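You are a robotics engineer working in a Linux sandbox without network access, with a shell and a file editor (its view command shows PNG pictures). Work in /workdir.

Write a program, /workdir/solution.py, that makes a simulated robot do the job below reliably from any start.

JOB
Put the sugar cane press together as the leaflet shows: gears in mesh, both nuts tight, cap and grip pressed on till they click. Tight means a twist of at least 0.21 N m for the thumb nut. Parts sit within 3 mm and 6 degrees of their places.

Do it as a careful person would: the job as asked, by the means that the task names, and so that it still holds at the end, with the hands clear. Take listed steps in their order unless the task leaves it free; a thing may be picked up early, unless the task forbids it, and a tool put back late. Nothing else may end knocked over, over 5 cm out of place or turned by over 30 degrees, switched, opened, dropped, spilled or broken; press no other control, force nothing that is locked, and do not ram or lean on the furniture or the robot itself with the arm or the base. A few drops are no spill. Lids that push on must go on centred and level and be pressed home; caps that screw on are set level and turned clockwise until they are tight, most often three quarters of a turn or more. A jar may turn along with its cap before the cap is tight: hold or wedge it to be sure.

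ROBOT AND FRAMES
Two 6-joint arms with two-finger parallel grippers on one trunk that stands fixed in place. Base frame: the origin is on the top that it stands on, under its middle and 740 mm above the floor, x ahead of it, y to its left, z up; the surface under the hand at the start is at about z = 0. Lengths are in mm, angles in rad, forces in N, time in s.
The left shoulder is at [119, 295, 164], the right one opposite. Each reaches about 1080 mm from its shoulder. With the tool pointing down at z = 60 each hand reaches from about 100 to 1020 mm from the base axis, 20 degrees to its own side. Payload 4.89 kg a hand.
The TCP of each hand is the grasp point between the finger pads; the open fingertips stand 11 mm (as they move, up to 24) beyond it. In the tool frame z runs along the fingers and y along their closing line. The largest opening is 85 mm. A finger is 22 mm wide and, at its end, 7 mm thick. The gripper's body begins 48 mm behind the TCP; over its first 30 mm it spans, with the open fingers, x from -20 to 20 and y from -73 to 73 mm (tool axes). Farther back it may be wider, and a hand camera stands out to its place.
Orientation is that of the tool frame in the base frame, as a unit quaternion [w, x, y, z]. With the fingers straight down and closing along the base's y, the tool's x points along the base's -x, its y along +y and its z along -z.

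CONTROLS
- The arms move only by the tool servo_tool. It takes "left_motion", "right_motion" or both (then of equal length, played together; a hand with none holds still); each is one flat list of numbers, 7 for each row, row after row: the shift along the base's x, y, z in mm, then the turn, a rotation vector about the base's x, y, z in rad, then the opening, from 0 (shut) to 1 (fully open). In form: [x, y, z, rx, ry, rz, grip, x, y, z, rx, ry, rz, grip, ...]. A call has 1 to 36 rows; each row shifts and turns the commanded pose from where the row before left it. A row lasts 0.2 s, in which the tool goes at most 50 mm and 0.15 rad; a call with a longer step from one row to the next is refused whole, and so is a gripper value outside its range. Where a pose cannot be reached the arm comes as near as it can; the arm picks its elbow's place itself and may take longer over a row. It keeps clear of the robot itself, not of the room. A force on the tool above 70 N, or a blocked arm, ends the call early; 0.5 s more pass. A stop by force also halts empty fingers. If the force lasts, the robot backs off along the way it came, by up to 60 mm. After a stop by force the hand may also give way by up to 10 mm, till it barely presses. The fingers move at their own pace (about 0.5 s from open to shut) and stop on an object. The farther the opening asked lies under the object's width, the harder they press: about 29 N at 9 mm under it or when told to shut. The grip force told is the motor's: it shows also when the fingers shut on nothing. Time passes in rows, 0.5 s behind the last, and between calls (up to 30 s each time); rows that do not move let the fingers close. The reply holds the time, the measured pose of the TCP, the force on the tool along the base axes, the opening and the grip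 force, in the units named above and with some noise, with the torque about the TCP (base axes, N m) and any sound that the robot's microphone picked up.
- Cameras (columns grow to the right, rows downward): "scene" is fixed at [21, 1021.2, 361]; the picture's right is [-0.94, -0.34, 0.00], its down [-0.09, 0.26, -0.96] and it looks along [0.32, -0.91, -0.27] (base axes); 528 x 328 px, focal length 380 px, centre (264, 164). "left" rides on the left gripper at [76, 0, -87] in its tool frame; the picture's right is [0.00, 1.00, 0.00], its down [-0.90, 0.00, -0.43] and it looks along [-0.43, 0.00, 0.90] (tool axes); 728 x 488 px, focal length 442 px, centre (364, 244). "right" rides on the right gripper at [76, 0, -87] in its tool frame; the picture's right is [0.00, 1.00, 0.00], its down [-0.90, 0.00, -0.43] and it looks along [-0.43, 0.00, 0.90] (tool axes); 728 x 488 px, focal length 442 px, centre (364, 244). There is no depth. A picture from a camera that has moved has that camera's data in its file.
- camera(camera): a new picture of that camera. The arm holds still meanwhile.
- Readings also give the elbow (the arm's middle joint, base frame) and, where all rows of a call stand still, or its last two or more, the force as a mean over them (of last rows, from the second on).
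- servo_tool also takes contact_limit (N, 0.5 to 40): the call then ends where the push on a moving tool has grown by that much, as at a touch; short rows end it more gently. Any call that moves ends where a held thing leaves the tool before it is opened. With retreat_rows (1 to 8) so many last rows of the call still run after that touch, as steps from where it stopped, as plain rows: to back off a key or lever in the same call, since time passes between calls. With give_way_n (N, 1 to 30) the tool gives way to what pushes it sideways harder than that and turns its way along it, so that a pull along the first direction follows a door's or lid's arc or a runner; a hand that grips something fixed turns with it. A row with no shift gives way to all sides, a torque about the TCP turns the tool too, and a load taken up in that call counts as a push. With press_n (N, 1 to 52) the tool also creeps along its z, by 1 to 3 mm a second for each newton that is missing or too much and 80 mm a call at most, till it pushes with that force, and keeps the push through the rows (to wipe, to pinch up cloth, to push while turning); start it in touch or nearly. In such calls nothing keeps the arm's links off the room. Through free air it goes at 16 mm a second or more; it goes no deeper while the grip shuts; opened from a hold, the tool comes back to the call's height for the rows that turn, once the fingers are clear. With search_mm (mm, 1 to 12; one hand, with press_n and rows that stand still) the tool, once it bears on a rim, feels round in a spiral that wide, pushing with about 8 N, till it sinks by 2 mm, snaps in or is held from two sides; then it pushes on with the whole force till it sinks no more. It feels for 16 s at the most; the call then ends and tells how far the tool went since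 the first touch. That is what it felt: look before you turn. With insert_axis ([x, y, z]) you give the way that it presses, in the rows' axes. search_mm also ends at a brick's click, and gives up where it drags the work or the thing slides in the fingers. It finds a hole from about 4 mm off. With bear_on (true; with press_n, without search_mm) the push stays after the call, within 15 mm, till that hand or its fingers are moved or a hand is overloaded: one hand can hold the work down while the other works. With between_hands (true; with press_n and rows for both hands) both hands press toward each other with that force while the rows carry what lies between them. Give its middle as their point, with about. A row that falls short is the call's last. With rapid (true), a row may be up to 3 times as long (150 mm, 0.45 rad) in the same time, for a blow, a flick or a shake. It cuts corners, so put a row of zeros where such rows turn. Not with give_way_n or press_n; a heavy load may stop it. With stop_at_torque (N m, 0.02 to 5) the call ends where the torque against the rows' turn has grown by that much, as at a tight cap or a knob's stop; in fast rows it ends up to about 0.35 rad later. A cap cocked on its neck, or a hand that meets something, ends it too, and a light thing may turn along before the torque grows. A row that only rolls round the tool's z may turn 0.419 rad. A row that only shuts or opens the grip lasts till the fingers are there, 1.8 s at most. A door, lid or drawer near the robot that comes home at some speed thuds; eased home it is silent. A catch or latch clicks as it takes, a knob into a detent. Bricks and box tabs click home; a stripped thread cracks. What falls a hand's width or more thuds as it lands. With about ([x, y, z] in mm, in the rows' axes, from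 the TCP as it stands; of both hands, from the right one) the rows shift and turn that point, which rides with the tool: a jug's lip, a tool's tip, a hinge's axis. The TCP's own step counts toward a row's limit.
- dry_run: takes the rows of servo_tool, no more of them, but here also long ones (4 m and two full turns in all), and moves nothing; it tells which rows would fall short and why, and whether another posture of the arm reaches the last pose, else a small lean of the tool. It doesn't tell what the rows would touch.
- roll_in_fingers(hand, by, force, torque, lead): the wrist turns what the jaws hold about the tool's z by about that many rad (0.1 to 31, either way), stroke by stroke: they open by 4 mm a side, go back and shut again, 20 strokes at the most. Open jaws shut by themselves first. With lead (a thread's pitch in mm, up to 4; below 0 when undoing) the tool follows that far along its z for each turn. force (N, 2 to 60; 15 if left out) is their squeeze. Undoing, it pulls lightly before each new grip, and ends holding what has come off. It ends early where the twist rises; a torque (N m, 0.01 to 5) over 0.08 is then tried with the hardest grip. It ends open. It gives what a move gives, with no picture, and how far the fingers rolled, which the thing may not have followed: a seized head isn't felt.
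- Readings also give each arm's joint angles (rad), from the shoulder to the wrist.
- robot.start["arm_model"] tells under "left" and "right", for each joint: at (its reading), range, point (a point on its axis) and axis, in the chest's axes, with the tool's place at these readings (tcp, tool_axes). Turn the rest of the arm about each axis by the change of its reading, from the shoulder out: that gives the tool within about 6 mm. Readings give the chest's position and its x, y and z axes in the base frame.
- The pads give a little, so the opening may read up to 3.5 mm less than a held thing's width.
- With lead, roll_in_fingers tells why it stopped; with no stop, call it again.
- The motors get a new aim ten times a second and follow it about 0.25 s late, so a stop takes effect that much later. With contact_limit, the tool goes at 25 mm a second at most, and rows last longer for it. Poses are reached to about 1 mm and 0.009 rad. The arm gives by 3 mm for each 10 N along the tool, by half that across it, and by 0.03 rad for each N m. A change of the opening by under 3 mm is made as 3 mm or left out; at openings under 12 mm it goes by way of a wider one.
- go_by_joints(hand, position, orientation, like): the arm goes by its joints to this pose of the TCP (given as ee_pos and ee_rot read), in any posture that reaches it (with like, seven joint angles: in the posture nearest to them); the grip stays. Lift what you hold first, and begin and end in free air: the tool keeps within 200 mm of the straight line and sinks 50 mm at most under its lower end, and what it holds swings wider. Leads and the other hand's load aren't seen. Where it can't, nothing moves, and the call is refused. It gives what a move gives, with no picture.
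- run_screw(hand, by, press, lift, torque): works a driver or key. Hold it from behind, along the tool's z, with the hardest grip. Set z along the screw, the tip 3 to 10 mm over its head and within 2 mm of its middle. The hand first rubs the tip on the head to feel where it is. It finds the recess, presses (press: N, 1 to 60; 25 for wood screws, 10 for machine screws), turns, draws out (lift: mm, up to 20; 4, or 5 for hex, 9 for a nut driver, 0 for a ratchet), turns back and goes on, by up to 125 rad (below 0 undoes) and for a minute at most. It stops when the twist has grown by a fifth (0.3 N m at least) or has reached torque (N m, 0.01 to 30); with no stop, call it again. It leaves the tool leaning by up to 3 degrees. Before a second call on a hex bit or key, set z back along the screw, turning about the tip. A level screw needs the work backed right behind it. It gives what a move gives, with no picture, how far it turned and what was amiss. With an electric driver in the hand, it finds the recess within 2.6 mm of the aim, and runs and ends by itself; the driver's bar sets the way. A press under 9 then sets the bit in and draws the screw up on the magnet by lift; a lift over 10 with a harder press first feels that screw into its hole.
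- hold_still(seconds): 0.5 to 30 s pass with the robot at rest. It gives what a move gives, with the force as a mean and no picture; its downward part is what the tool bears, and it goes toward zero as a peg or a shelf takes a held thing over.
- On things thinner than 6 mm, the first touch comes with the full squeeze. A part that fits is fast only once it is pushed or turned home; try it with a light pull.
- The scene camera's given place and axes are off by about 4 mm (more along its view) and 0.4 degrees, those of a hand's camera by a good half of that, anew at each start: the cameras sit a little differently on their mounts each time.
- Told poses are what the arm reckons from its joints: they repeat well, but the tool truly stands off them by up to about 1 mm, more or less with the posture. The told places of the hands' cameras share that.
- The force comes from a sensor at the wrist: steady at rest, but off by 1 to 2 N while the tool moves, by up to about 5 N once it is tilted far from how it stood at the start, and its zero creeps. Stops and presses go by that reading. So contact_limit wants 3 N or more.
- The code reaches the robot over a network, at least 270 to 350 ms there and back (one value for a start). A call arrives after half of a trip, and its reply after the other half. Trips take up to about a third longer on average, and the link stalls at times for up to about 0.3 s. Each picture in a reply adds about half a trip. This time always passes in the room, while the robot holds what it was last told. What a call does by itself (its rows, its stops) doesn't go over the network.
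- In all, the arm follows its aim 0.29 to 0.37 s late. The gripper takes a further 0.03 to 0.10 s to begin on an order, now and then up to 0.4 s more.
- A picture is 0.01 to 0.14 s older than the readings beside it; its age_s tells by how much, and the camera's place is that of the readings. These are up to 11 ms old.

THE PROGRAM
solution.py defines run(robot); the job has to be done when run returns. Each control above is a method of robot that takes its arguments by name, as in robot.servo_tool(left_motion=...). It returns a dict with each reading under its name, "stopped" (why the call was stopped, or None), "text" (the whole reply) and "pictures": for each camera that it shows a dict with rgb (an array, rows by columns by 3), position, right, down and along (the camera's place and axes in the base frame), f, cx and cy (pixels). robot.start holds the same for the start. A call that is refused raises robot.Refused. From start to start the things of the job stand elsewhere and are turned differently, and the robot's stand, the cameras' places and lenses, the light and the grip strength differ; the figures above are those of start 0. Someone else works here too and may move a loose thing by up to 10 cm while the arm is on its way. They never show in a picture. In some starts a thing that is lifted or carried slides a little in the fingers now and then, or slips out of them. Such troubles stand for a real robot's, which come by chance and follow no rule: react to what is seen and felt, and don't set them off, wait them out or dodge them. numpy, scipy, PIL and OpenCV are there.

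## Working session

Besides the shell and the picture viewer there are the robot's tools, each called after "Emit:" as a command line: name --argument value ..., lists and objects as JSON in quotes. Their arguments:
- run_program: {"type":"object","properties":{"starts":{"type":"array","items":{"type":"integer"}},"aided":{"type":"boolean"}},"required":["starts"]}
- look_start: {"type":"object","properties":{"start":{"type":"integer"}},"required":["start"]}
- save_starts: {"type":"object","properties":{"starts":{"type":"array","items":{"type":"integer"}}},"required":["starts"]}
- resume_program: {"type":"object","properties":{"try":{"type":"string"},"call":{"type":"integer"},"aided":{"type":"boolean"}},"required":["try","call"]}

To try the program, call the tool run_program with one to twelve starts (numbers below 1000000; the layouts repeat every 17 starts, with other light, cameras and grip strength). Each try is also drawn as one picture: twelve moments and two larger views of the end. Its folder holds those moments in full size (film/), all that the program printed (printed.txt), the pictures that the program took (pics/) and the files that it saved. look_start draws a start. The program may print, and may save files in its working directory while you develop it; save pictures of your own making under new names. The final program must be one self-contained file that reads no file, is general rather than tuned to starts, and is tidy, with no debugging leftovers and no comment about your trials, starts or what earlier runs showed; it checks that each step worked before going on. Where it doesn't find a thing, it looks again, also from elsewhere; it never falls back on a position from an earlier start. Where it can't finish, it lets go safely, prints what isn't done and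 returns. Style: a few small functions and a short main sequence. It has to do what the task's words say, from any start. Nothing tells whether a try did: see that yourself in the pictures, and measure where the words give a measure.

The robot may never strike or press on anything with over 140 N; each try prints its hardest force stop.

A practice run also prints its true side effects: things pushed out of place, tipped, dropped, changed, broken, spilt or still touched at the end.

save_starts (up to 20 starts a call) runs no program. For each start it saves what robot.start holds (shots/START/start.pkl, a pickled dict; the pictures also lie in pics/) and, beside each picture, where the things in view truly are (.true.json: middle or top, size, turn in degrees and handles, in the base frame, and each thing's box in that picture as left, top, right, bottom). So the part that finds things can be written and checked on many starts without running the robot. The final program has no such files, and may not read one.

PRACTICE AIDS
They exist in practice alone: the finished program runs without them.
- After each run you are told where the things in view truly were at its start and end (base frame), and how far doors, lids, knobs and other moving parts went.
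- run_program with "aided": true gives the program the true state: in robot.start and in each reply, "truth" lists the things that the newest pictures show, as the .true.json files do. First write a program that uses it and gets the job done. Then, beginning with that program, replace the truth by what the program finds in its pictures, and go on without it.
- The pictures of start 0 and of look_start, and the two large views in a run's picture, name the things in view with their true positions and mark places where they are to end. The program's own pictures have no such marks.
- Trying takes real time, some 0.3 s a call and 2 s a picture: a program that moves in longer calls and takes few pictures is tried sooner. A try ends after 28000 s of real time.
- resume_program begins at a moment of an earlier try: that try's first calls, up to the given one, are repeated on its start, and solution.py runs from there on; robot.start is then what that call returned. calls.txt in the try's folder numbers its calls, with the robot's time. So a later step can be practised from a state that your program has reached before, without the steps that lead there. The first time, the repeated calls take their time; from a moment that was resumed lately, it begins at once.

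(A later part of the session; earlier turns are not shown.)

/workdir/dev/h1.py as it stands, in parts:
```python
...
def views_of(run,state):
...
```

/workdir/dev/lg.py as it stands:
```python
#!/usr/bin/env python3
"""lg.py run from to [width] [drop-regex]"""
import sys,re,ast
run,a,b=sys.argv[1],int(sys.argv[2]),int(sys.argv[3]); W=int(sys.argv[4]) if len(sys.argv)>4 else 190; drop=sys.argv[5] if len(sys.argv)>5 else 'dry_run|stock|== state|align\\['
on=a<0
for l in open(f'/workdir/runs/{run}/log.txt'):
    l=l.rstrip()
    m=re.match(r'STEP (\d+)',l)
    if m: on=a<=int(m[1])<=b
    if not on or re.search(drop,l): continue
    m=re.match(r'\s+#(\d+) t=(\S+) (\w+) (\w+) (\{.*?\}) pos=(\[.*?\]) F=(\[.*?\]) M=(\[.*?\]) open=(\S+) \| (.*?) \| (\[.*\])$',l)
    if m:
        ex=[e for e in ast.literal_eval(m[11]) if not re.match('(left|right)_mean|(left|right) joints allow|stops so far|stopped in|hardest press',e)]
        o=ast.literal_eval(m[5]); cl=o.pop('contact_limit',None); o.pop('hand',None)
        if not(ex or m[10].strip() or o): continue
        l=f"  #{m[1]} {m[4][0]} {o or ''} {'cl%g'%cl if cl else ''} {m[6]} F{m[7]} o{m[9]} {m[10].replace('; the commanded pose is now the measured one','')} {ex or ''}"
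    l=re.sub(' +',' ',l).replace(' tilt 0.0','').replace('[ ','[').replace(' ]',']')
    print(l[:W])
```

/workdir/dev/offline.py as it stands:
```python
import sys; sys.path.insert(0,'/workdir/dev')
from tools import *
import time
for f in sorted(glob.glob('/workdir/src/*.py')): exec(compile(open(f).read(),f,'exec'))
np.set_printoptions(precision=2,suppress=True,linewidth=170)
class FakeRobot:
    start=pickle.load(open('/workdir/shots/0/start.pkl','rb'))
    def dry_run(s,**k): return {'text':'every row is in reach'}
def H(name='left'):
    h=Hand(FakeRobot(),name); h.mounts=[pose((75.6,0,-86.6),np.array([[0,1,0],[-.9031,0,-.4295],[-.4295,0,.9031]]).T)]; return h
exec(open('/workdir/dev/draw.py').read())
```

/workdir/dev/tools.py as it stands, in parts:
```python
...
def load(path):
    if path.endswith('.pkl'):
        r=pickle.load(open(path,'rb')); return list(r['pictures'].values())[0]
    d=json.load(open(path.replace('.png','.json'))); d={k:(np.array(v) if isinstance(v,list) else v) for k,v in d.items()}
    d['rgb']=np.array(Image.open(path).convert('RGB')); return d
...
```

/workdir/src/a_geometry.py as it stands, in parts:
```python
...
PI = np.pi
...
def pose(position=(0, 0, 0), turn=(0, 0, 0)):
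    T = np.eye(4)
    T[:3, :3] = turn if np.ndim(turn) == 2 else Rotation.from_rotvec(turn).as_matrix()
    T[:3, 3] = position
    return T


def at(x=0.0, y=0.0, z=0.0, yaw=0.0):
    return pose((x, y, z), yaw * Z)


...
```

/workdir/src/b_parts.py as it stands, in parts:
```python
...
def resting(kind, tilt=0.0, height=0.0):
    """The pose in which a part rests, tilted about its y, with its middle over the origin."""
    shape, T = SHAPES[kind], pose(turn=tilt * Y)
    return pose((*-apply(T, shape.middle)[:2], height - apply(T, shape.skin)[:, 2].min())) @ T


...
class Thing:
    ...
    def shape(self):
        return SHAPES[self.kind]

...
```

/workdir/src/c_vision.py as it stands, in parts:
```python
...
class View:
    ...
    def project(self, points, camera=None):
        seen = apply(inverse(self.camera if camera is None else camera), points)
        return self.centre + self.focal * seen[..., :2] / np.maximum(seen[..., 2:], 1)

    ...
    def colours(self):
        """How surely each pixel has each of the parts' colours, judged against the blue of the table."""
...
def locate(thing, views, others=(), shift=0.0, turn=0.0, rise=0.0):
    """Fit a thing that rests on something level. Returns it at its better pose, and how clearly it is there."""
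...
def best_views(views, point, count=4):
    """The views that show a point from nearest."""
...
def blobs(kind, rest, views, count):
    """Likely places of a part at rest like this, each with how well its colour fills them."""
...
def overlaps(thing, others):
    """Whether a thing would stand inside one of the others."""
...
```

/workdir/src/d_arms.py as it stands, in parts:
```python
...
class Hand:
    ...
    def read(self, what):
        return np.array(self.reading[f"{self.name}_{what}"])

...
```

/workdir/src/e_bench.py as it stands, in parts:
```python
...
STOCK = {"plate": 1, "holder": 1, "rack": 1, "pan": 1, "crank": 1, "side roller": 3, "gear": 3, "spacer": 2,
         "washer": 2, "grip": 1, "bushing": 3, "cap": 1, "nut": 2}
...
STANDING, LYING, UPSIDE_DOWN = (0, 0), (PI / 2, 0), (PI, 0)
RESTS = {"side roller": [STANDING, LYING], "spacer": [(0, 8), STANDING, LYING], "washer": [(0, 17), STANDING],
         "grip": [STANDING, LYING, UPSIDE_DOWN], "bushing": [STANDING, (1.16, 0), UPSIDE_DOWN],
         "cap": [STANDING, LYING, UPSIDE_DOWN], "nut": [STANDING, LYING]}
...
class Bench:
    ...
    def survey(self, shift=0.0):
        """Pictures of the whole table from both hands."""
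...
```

```bash
cd /workdir; dev/lg.py 019_start5 3 3 200 | sed -n 5,12p; dev/lg.py 019_start7 11 12 230 | sed -n '1,16p;22,25p'; cat dev/data.py; ls -la dev/world*
```

```text
 still 0.39 sunk 0.40 by -1.2 shifted 0.53 [-2.5 0. -10.58] [0. -9.78 -0.]
 #143 l cl4 [234.8, 106.9, 111.4] F[0.5, 0.3, -2.8] o14.0 touch 
 #146 plan left side roller mid [230. 110. 58.] yaw -56.6 from [353.59 -1.07 111.51 0. -0. 0.05] room [30. 30. 138.] to [379.87 -147.6 143.71] [-0. -0. 0.72] room [22.29 29. 88.46]
 #152 locate[pick] side roller mid [225.97 108.99 57.34] yaw -49.4 moved [-4.03 -1.01 -0.66] clear 0.12 true [221.0, 114.0, 58.0] yaw -116.0 tilt 0
TROUBLE side roller: the side roller is not where it was
 #189 plan left side roller mid [220.68 113.81 58.] yaw 0.0 from [345.83 -1.09 111.51 0. -0. 0.1] room [30. 30. 138.] to [379.87 -147.6 143.71] [-0. -0. 0.72] room [22.29 29. 88.46]
 #195 locate[pick] side roller mid [219.97 114.01 59.35] yaw 11.3 moved [-0.71 0.2 1.35] clear 0.40 true [221.0, 114.0, 58.0] yaw -116.0 tilt 0
 still 0.41 sunk 0.41 by 0.4 shifted 0.54 [-1.53 0. 0.51] [0. -1.62 -0.]
STEP 11 washer 118.0
 #361 plan left washer mid [388.62 297.19 18.] yaw 0.0 from [350.76 -0.36 35.12 0. 0. 0.03] room [4.31 30. 138.] to [380.97 -167.71 147.97] [0. -0. -0.09] room [5.65 30. 105.63]
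 #367 locate[pick] washer mid [387.47 297.62 19.4] yaw 0.0 moved [-1.14 0.43 1.4] clear 0.78 true [388.0, 297.0, 18.0] yaw -77.0 tilt 0
 still 0.49 sunk 0.58 by -1.2 shifted 0.62 [-2.19 0. 1.94] [-0. -1.18 -0.]
 #383 l cl4 [380.9, -167.2, 162.9] F[-0.3, -0.6, 0.4] o23.0 touch 
 entered (0, 0, 0) 2.4
 #387 l cl4 [381.9, -168.9, 164.4] F[0.0, -0.8, 0.5] o23.0 touch 
 entered (0, -1, 0) 0.9
 entered (0, 1, 0) 7.8
 #393 l cl7 [380.2, -167.3, 153.1] F[0.2, -0.7, 1.0] o23.0 touch 
 above seat [-0.73 0.41 5.85]
 #396 locate[install] washer mid [380.95 -168.08 131.] yaw -44.8 moved [-0.03 -0.37 0.15] clear 0.76 true [380.0, -168.0, 130.0] yaw -119.0 tilt 0
STEP 12 nut -118.0
 plan: none ['nut mid [238.09 214.2 7.] yaw 0.0', 'nut mid [432.61 46.41 7.] yaw 0.0']
 #397 plan left nut mid [238.09 214.2 7.] yaw 0.0 from [329.53 -0.74 28.37 -0.25 0.07 -0.06] room [30. 30. 104.31] to [517.9 -147.9 28.37] [-0.18 0.18 0.07] room [30. 30. 76.78]
 #403 locate[pick] nut mid [238.32 214.46 9.07] yaw 0.0 moved [0.22 0.26 2.07] clear 0.73
TROUBLE nut: the left hand did not get where it was sent (out of reach)
 #418 l [515.3, -144.4, 362.6] F[1.4, -0.9, 0.0] o85.1 ['left hand out of reach, approached as far as the arm can=row 1 (row 1: joint 3 at its end (1 is at the shoulder); short by 33.0 mm and 0.0 rad)']
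TROUBLE nut: the left hand did not get where it was sent (out of reach)
 #420 l [515.3, -143.4, 366.0] F[0.8, -1.0, 0.4] o85.1 ['left hand out of reach, approached as far as the arm can=row 1 (row 1: joint 3 at its end (1 is at the shoulder); short by 29.0 mm and 0.0 rad)']
exec(open('/workdir/dev/offline.py').read())
def data(s):
    S=pickle.load(open(glob.glob(f'/workdir/runs/01[12]_start{s}/survey.pkl')[0],'rb'))
    hs={n:Hand(FakeRobot(),n) for n in('left','right')}; views=[]; truth=[]
    for v in S:
        h=hs[v['hand']]; h.reading=v['reading']; w=View(v['pic'],h); h.mounts.append(inverse(h.tool)@w.told); views.append(w)
        for t in v['truth']:
            if not any(u['name']==t['name'] and np.linalg.norm(np.subtract(u['centre'],t['centre']))<3 for u in truth): truth.append(t)
    return hs,views,truth
def world(s):
    hs,views,truth=data(s); K,C=pickle.load(open(f'/workdir/dev/world{s}.pkl','rb'))
    for n in hs: hs[n].correction=C[n]
    return hs,views,truth,[Thing(k.replace('arm base','post'),T) for k,T in K]
-rw-r--r-- 1 agent agent 4829 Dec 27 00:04 dev/world0.pkl
-rw-r--r-- 1 agent agent 4829 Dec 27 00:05 dev/world1.pkl
-rw-r--r-- 1 agent agent 4829 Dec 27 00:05 dev/world10.pkl
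-rw-r--r-- 1 agent agent 4829 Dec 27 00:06 dev/world11.pkl
-rw-r--r-- 1 agent agent 4829 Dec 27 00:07 dev/world13.pkl
-rw-r--r-- 1 agent agent 4829 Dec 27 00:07 dev/world14.pkl
-rw-r--r-- 1 agent agent 4829 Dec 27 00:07 dev/world15.pkl
-rw-r--r-- 1 agent agent 4829 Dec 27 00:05 dev/world2.pkl
-rw-r--r-- 1 agent agent 4829 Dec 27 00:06 dev/world3.pkl
-rw-r--r-- 1 agent agent 4829 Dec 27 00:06 dev/world4.pkl
-rw-r--r-- 1 agent agent 4829 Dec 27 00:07 dev/world5.pkl
-rw-r--r-- 1 agent agent 4829 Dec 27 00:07 dev/world6.pkl
-rw-r--r-- 1 agent agent 4829 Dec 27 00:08 dev/world7.pkl
-rw-r--r-- 1 agent agent 4829 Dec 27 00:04 dev/world8.pkl
-rw-r--r-- 1 agent agent 4661 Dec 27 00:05 dev/world9.pkl
```

```bash
cd /workdir
cat > dev/s1.py <<'E'
__name__='x'; exec(open('/workdir/dev/h1.py').read())
for s in range(17):
    try:
        S=pickle.load(open(glob.glob(f'/workdir/runs/01[12]_start{s}/survey.pkl')[0],'rb')); T={t['name']:t for v in S for t in v['truth']}
        print(s,[ (n,T[n]['centre'][:2],T[n]['yaw']) for n in T if n in('leaflet','roller holder')], [k for k in T if 'base' in k])
    except Exception as e: print(s,e)
hs,V,st=views_of('019_start2','state0')
sp=[np.array([341,335,52.]),np.array([348,276,52.])]
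vs=V[:24]; ims=[]
for v in best_views(vs,(sp[0]+sp[1])/2,4):
    u=v.project((sp[0]+sp[1])/2).astype(int); u=np.clip(u,110,v.size-110)
    ims.append(np.vstack([cv2.resize(np.uint8(a[u[1]-110:u[1]+110,u[0]-110:u[0]+110]),(330,330)) for a in (v.image,np.dstack([v.colours['grey']]*3))]))
Image.fromarray(np.hstack(ims)).save('/workdir/pics/m.png')
for t,f in blobs('spacer',resting('spacer',0,8),vs,12): print(t.middle,round(f,2))
E
python3 dev/s1.py
```

```text
0 [] []
1 [] []
2 [] []
3 [] []
4 [] []
5 [] []
6 [] []
7 [] []
8 [] []
9 [] []
10 [] []
11 [] []
12 list index out of range
13 [] []
14 [] []
15 [('leaflet', [714.0, -36.0], -90.0)] []
16 list index out of range
[346.  276.   52.5] 0.48
[ -64.  -310.    52.5] 0.47
[342.  336.   52.5] 0.47
[  92.  -558.    52.5] 0.46
[262.  632.   52.5] 0.41
[ 110.  -588.    52.5] 0.4
[ 232.  -588.    52.5] 0.38
[ 78.  560.   52.5] 0.38
[ 186.  -588.    52.5] 0.38
[ 230.  -612.    52.5] 0.37
[ 182.  -606.    52.5] 0.37
[ 286.  -630.    52.5] 0.36
```

View /workdir/pics/m.png

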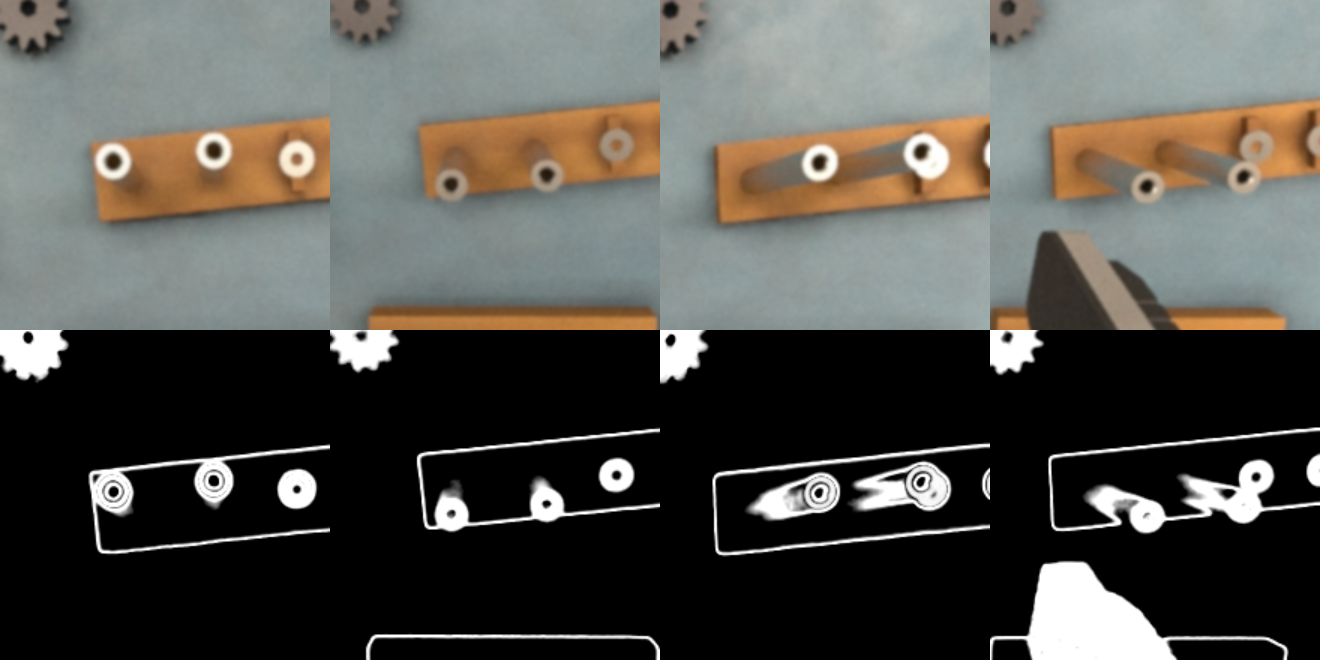

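```bash
cd /workdir; cat > dev/s2.py <<'E'
__name__='x'; exec(open('/workdir/dev/h1.py').read())
NAME={'juice pan':'pan','top plate':'plate','spacer tube':'spacer','bronze bushing':'bushing','gear wheel':'gear','thumb nut':'nut','press crank':'crank','crank grip':'grip','shaft cap':'cap','roller holder':'holder','parts board':'rack','drive roller':'side roller'}
out=[]
for s in map(int,sys.argv[1:]):
    hs,V,st=views_of(f'019_start{s}','state0'); vs=V[:24]
    allk=[Thing(*t) for g in('fixed','built','loose') for t in st[g]]
    if s==2: allk+=[Thing('spacer',at(341,335,8)),Thing('spacer',at(348,276,8))]
    print(s,'leaflet',allk[3].pose[:2,3],'base',allk[4].pose[:2,3].round())
    known=allk[:5]
    for kind,count in STOCK.items():
        mine=[t for t in allk if t.kind.split()[-1]==kind.split()[-1]]
        for r,rest in enumerate(RESTS.get(kind,[STANDING])):
            for t,f in [b for b in blobs(kind,resting(kind,*rest),vs,count+8) if not overlaps(b[0],known)][:count+3]:
                near=best_views(vs,t.middle)
                if not near: continue
                turn = PI / 12 if kind == "gear" else 0.1 if t.lying or t.shape.period > 2 else 0.0
                t,c=locate(t,near,known,shift=5,turn=turn)
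                m=min(allk,key=lambda u:np.linalg.norm(u.middle-t.middle)); d=np.linalg.norm(m.middle-t.middle)
                lab='true' if m in mine and d<3 and abs(abs(m.pose[2,2])-abs(t.pose[2,2]))<.1 and (m.pose[2,2]*t.pose[2,2]>-.5) and (kind not in('pan','crank','rack') or m.pose[:2,0]@t.pose[:2,0]>.9) else ('self' if m in mine and d<45 else m.kind if d<25 else 'none')
                out.append((s,kind,r,lab,f,c,t.middle))
        known=known+mine
pickle.dump(out,open(f'/tmp/s2_{sys.argv[1]}.pkl','wb'))
E
(timeout 570 python3 dev/s2.py 0 1 2 3 & timeout 570 python3 dev/s2.py 4 5 6 7; wait); python3 - <<'E'
import pickle,numpy as np
o=sum((pickle.load(open(f'/tmp/s2_{k}.pkl','rb')) for k in(0,4)),[])
for k in dict.fromkeys(x[1] for x in o):
    t=[x for x in o if x[1]==k and x[3]=='true']; f=sorted([x for x in o if x[1]==k and x[3] not in('true','self')],key=lambda x:-x[5])[:5]; s=sorted([x for x in o if x[1]==k and x[3]=='self'],key=lambda x:-x[5])[:2]
    print(k,len(t),'filled %.2f-%.2f clear %.2f-%.2f'%(min(x[4] for x in t),max(x[4] for x in t),min(x[5] for x in t),max(x[5] for x in t)),'| false',[(x[2],x[3],round(float(x[4]),2),round(float(x[5]),2)) for x in f],'| self',[(x[2],round(float(x[4]),2),round(float(x[5]),2)) for x in s])
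E
```

```text
4 leaflet [614.   8.] base [380.  -0.]
5 leaflet [ 600. -126.] base [ 380. -100.]
6 leaflet [602.   8.] base [381. -50.]
7 leaflet [610.   2.] base [381. -50.]
0 leaflet [618.  50.] base [380.  50.]
1 leaflet [618. -48.] base [380. -51.]
2 leaflet [616.   0.] base [380.   1.]
3 leaflet [ 612. -150.] base [ 380. -150.]
plate 8 filled 0.84-0.88 clear 0.78-0.82 | false [(0, 'none', 0.61, 0.57), (0, 'none', 0.61, 0.56), (0, 'none', 0.62, 0.56), (0, 'none', 0.61, 0.55), (0, 'none', 0.62, 0.54)] | self []
holder 8 filled 0.79-0.83 clear 0.82-0.87 | false [(0, 'rack', 0.59, 0.4), (0, 'rack', 0.61, 0.4), (0, 'rack', 0.63, 0.4), (0, 'rack', 0.64, 0.4), (0, 'rack', 0.58, 0.38)] | self []Traceback (most recent call last):
  File "<stdin>", line 5, in <module>
ValueError: min() iterable argument is empty
```

```bash
cd /workdir; ls; wc -l src/*; cat src/a_geometry.py src/b_parts.py
```

```text
dev
pics
runs
shots
solution.py
src
start0
  170 src/a_geometry.py
  113 src/b_parts.py
  295 src/c_vision.py
  132 src/d_arms.py
  146 src/e_bench.py
  176 src/f_handling.py
  182 src/g_steps.py
 1214 total
"""Assemble the sugar cane press in the order of its leaflet.

Lengths are in mm and angles in rad; a pose is a 4 x 4 matrix in the robot's base frame.
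"""
import copy
import itertools
from dataclasses import dataclass
from functools import cached_property, lru_cache

import cv2
import numpy as np
from scipy.optimize import least_squares
from scipy.spatial import cKDTree
from scipy.spatial.transform import Rotation

X, Y, Z = np.eye(3)
PI = np.pi


class Trouble(Exception):
    """A step did not work; it may be tried again."""


# ---------------------------------------------------------------- geometry

def unit(v):
    return v / np.linalg.norm(v, axis=-1, keepdims=True)


def pose(position=(0, 0, 0), turn=(0, 0, 0)):
    T = np.eye(4)
    T[:3, :3] = turn if np.ndim(turn) == 2 else Rotation.from_rotvec(turn).as_matrix()
    T[:3, 3] = position
    return T


def at(x=0.0, y=0.0, z=0.0, yaw=0.0):
    return pose((x, y, z), yaw * Z)


def inverse(T):
    return pose(-T[:3, 3] @ T[:3, :3], T[:3, :3].T)


def apply(T, points):
    return np.asarray(points, float) @ T[:3, :3].T + T[:3, 3]


def yaw_of(T, axis=0):
    return np.arctan2(T[1, axis], T[0, axis])


def wrap(angle, period=2 * PI):
    return (angle + period / 2) % period - period / 2


def turn_between(A, B):
    return Rotation.from_matrix(B[:3, :3] @ A[:3, :3].T).as_rotvec()


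def gap(A, B):
    return np.linalg.norm(A[:3, 3] - B[:3, 3])


def corners_of(x0, x1, y0, y1, z0, z1):
    return np.array([(x, y, z) for x in (x0, x1) for y in (y0, y1) for z in (z0, z1)])


def polar(radius, angle):
    return np.c_[radius * np.cos(angle), radius * np.sin(angle)]


def circle(r, x=0.0, y=0.0):
    return polar(r, np.linspace(0, 2 * PI, 16 + 4 * int(r), endpoint=False)) + (x, y)


def hexagon(across_flats):
    return polar(across_flats / np.sqrt(3), PI / 6 + np.arange(6) * PI / 3)


def box(x0, x1, y0, y1):
    return np.array([(x0, y0), (x1, y0), (x1, y1), (x0, y1)], float)


class Prism:
    """A counter-clockwise outline drawn out from z0 to z1; a bore if it is hollow."""

    def __init__(self, corners, z0, z1, hollow=False):
        self.corners, self.z0, self.z1, self.hollow = corners, z0, z1, hollow
        sides = np.roll(corners, -1, 0) - corners
        counts = np.ceil(np.linalg.norm(sides, axis=1) / 2).astype(int)
        self.normals = unit(sides)[:, ::-1] * (1, -1)
        self.rim = np.vstack([a + np.outer(np.arange(n) + 0.5, d / n) for a, d, n in zip(corners, sides, counts)])
        self.along = np.repeat(unit(sides), counts, axis=0)
        self.outward = self.along[:, ::-1] * ((-1, 1) if hollow else (1, -1))

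    def outline_from(self, eye):
        """Points on its upright edges that are sharp or that bound it as seen from eye."""
        facing = ((eye[:2] - self.corners) * self.normals).sum(1) > 0
        sharp = (self.normals * np.roll(self.normals, 1, 0)).sum(1) < 0.55
        corners = [] if self.hollow else self.corners[(facing != np.roll(facing, 1)) | (facing & sharp)]
        return np.array([(*c, z) for c in corners for z in np.arange(self.z0 + 1, self.z1 - 0.5, 2.0)]).reshape(-1, 3)


def bore(corners, z0, z1):
    return Prism(corners, z0, z1, hollow=True)


def raised(flat, z):
    return np.c_[flat, np.full(len(flat), float(z))]


class Shape:
    """The solid model of a kind of part, standing on z = 0 as it does in the press."""
    GRAIN = 0.15

    def __init__(self, colour, period, *prisms):
        self.colour, self.period, self.prisms = colour, period, prisms
        solid = np.vstack([raised(p.corners, z) for p in prisms if not p.hollow for z in (p.z0, p.z1)])
        self.low, self.high = solid.min(0), solid.max(0)
        self.middle = (self.low + self.high) / 2
        self.levels = np.unique([(p.z0, p.z1) for p in prisms])
        self.layers = np.zeros((len(self.levels), *np.int32((self.high - self.low)[1::-1] / self.GRAIN + 2)), np.uint8)
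        for p in prisms:
            for k in np.flatnonzero((self.levels >= p.z0) & (self.levels < p.z1)):
                cv2.fillPoly(self.layers[k], [np.int32((p.corners - self.low[:2]) / self.GRAIN + 0.5)], int(not p.hollow))

    def holds(self, points):
        solid = ((points > self.low) & (points < self.high)).all(-1)
        x, y = np.int32((points[solid, :2] - self.low[:2]) / self.GRAIN + 0.5).T
        solid[solid] = self.layers[np.searchsorted(self.levels, points[solid, 2]) - 1, y, x]
        return solid

    @cached_property
    def rims(self):
        """Points and directions of its sharp level edges."""
        found = []
        for p in self.prisms:
            for z, up in ((p.z0, -0.35), (p.z1, 0.35)):
                inside, above, beside = (self.holds(raised(p.rim + side * p.outward, z + rise))
                                         for side, rise in ((-0.35, -up), (-0.35, up), (0.35, -up)))
                found.append(np.c_[raised(p.rim, z), raised(p.along, 0)][inside & ~above & ~beside])
        return np.hsplit(np.vstack(found), 2)

    @cached_property
    def skin(self):
        """Points spread over its walls and tops."""
        grid = np.mgrid[self.low[0]:self.high[0]:6, self.low[1]:self.high[1]:6].reshape(2, -1).T
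        tops = [raised(grid, z)[self.holds(raised(grid, z - 0.1)) & ~self.holds(raised(grid, z + 0.1))] for z in self.levels]
        walls = [raised(p.rim[::2], z) for p in self.prisms if not p.hollow
                 for z in np.linspace(p.z0, p.z1, 2 + int(p.z1 - p.z0) // 6)]
        return np.vstack(tops + walls)

    def hides(self, points, eye):
        """Which of the points it hides from eye, all in its own frame."""
        rays = unit(eye - points) + 1e-9
        ends = np.sort([(self.low - points) / rays, (self.high - points) / rays], axis=0)
        near, far = np.maximum(ends[0].max(1), 0.8), ends[1].min(1)
        hidden = far > near
        steps = near[hidden, None] + (far - near)[hidden, None] * np.linspace(0.02, 1, 40) ** 2
        hidden[hidden] = self.holds(points[hidden, None] + steps[..., None] * rays[hidden, None]).any(1)
        return hidden

    def edges_from(self, eye):
        """Points and directions of the edges that can be seen from eye."""
        upright = np.vstack([p.outline_from(eye) for p in self.prisms])
        points, along = np.vstack([self.rims[0], upright]), np.vstack([self.rims[1], np.tile(Z, (len(upright), 1))])
        aside = unit(np.cross(along, eye - points))
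        seen = ~self.hides(points + 0.35 * aside, eye) | ~self.hides(points - 0.35 * aside, eye)
        return points[seen], along[seen]


# ---------------------------------------------------------------- the parts

AXES = (-48.0, 0.0, 48.0)       # roller axes along the base
RODS = (-118.0, 118.0)          # tie rods along the base
THROW = 105.0                   # from the crank's hub to its pin


def gear_outline():
    radii, flanks = np.array([19, 23.3, 27.3, 27.3, 23.3, 19]), np.array([-2.9, -2.4, -1, 1, 2.4, 2.9])
    return polar(np.tile(radii, 12), (np.arange(12)[:, None] * PI / 6 + flanks / radii).ravel())


def crank_outline():
    return np.vstack([polar(15, np.linspace(1.54, 2 * PI - 1.54, 20)),
                      polar(12, np.linspace(-1.54, 1.54, 16)) + (THROW, 0)])


def pad_outline(half, tip):
    """A finger's pad along the tool's z and x, with the fingers wide open."""
    quarter = polar(4, np.linspace(0, PI / 2, 5)) + (tip - 4, half - 4)
    return np.vstack([(-27, -half), quarter[::-1] * (1, -1), quarter, (-27, half)])


def roller(hex_top, *stub):
    return Shape("grey", PI / 3, Prism(circle(7), 0, 12), Prism(circle(22.8), 12, 83), Prism(circle(21.6), 83, 84),
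                 Prism(circle(7), 84, 100), Prism(hexagon(10.4), 100, hex_top - 2),
                 Prism(hexagon(8.3), hex_top - 2, hex_top), *stub)


SHAPES = {
    "pads": Shape("black", 0, Prism(pad_outline(11.2, 10.1), -48.9, -43.8), Prism(pad_outline(10.8, 10.6), -43.8, -42.5),
                  Prism(pad_outline(10.8, 10.6), 42.5, 43.8), Prism(pad_outline(11.2, 10.1), 43.8, 48.9)),
    "post": Shape("black", 0, Prism(circle(77), 0, 60), Prism(circle(62), 60, 228)),
    "leaflet": Shape("paper", 2 * PI, *[Prism(box(z / 2, 195, -212, 212), z, z + 38) for z in range(0, 265, 38)]),
    "base": Shape("red", PI, Prism(box(-138.5, 138.5, -35.5, 35.5), 0, 29.7),
                  *[p for x in AXES for p in (Prism(circle(11.5, x), 29, 44.7), bore(circle(7.5, x), 30, 45))],
                  *[Prism(circle(4, x), 29, 144.5) for x in RODS]),
    "holder": Shape("wood", PI, Prism(box(-110, 110, -32, 32), 0, 20), *[bore(circle(7.6, x), 2, 20) for x in (-75, 0, 75)]),
    "rack": Shape("wood", 2 * PI, Prism(box(-110, 110, -28, 28), 0, 8),
                  *[Prism(box(x - 4.5, x + 4.5, -21, 21), 8, 17) for x in (-85, -35)]),
    "pan": Shape("grey", 2 * PI, Prism(box(-88, 88, -29.2, 29.2), 0, 14.5), Prism(box(-13, 13, -62, -27), 0, 11.5),
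                 bore(box(-85.5, 85.5, -26.7, 26.7), 2, 15), bore(box(-10.5, 10.5, -63, -26), 2, 15),
                 *[bore(circle(12.8, x), 0, 2) for x in AXES]),
    "side roller": roller(116),
    "drive roller": roller(125, Prism(circle(4), 125, 133), Prism(circle(3.2), 133, 134)),
    "spacer": Shape("grey", 0, Prism(circle(10), 0, 89), bore(circle(5.6), 0, 89)),
    "plate": Shape("red", PI, Prism(box(-135, 135, -25, 25), 0, 10),
                   *[bore(circle(10.8, x), 0, 10) for x in AXES], *[bore(circle(4.6, x), 0, 10) for x in RODS]),
    "bushing": Shape("brass", 0, Prism(circle(10.1), 0, 10), Prism(circle(14.5), 10, 14), bore(circle(7.7), 0, 14)),
    "washer": Shape("grey", 0, Prism(circle(12), 0, 2), bore(circle(4.7), 0, 2)),
    "nut": Shape("black", 0, Prism(circle(7), 0, 4), Prism(circle(13.8), 3.5, 13), Prism(circle(13.1), 13, 14),
                 bore(circle(4.3), 0, 14)),
    "gear": Shape("grey", PI / 3, Prism(gear_outline(), 0, 14), bore(hexagon(11.3), 0, 14)),
    "crank": Shape("red", 2 * PI, Prism(crank_outline(), 0, 10), Prism(circle(5, THROW), 10, 39.5),
                   bore(hexagon(11.5), 0, 10)),
    "cap": Shape("black", 0, Prism(circle(10.3), 0, 13), Prism(circle(7.5), 13, 16), bore(circle(4.3), 0, 10)),
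    "grip": Shape("wood", 0, Prism(circle(12.5), 0, 59), Prism(circle(9.5), 59, 62), bore(circle(5.4), 0, 31)),
}


def resting(kind, tilt=0.0, height=0.0):
    """The pose in which a part rests, tilted about its y, with its middle over the origin."""
    shape, T = SHAPES[kind], pose(turn=tilt * Y)
    return pose((*-apply(T, shape.middle)[:2], height - apply(T, shape.skin)[:, 2].min())) @ T


@dataclass(eq=False)
class Thing:
    kind: str
    pose: np.ndarray

    @property
    def shape(self):
        return SHAPES[self.kind]

    @property
    def middle(self):
        return apply(self.pose, self.shape.middle)

    @property
    def skin(self):
        return apply(self.pose, self.shape.skin)

    @property
    def upright(self):
        return self.pose[2, 2] > 0.98

    @property
    def lying(self):
        return abs(self.pose[2, 2]) < 0.7


@lru_cache(maxsize=None)
def hand_boxes(opening):
    """The hand as rows of x0, x1, y0, y1, z0, z1 in the tool frame: fingers first, then what is behind them."""
    h, tip = opening / 2, tip_reach(opening)
    finger = [(-11, 11, h, h + 7.5, tip - 6, tip), (-11.5, 11.5, h, h + 14, tip - 42, tip - 6),
              (-19, 19, h, min(h + 38, 74), -49, tip - 42)]
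    mirrored = [(x0, x1, -y1, -y0, z0, z1) for x0, x1, y0, y1, z0, z1 in finger]
    return np.array(finger + mirrored + [(-19, 19, -74, 74, -100, -49), (-57, 0, -19, 19, -122, -82),
                                         (0, 101, -15, 15, -128, -82)])


@lru_cache(maxsize=None)
def finger_shape(opening):
    return Shape("black", 0, *[Prism(box(*b[:4]), *b[4:]) for b in hand_boxes(opening)[:6]])


def tip_reach(opening):
    """How far the fingertips stand beyond the TCP."""
    return np.sqrt(57.05 ** 2 - (opening / 2 - 5) ** 2) - 32.5
```

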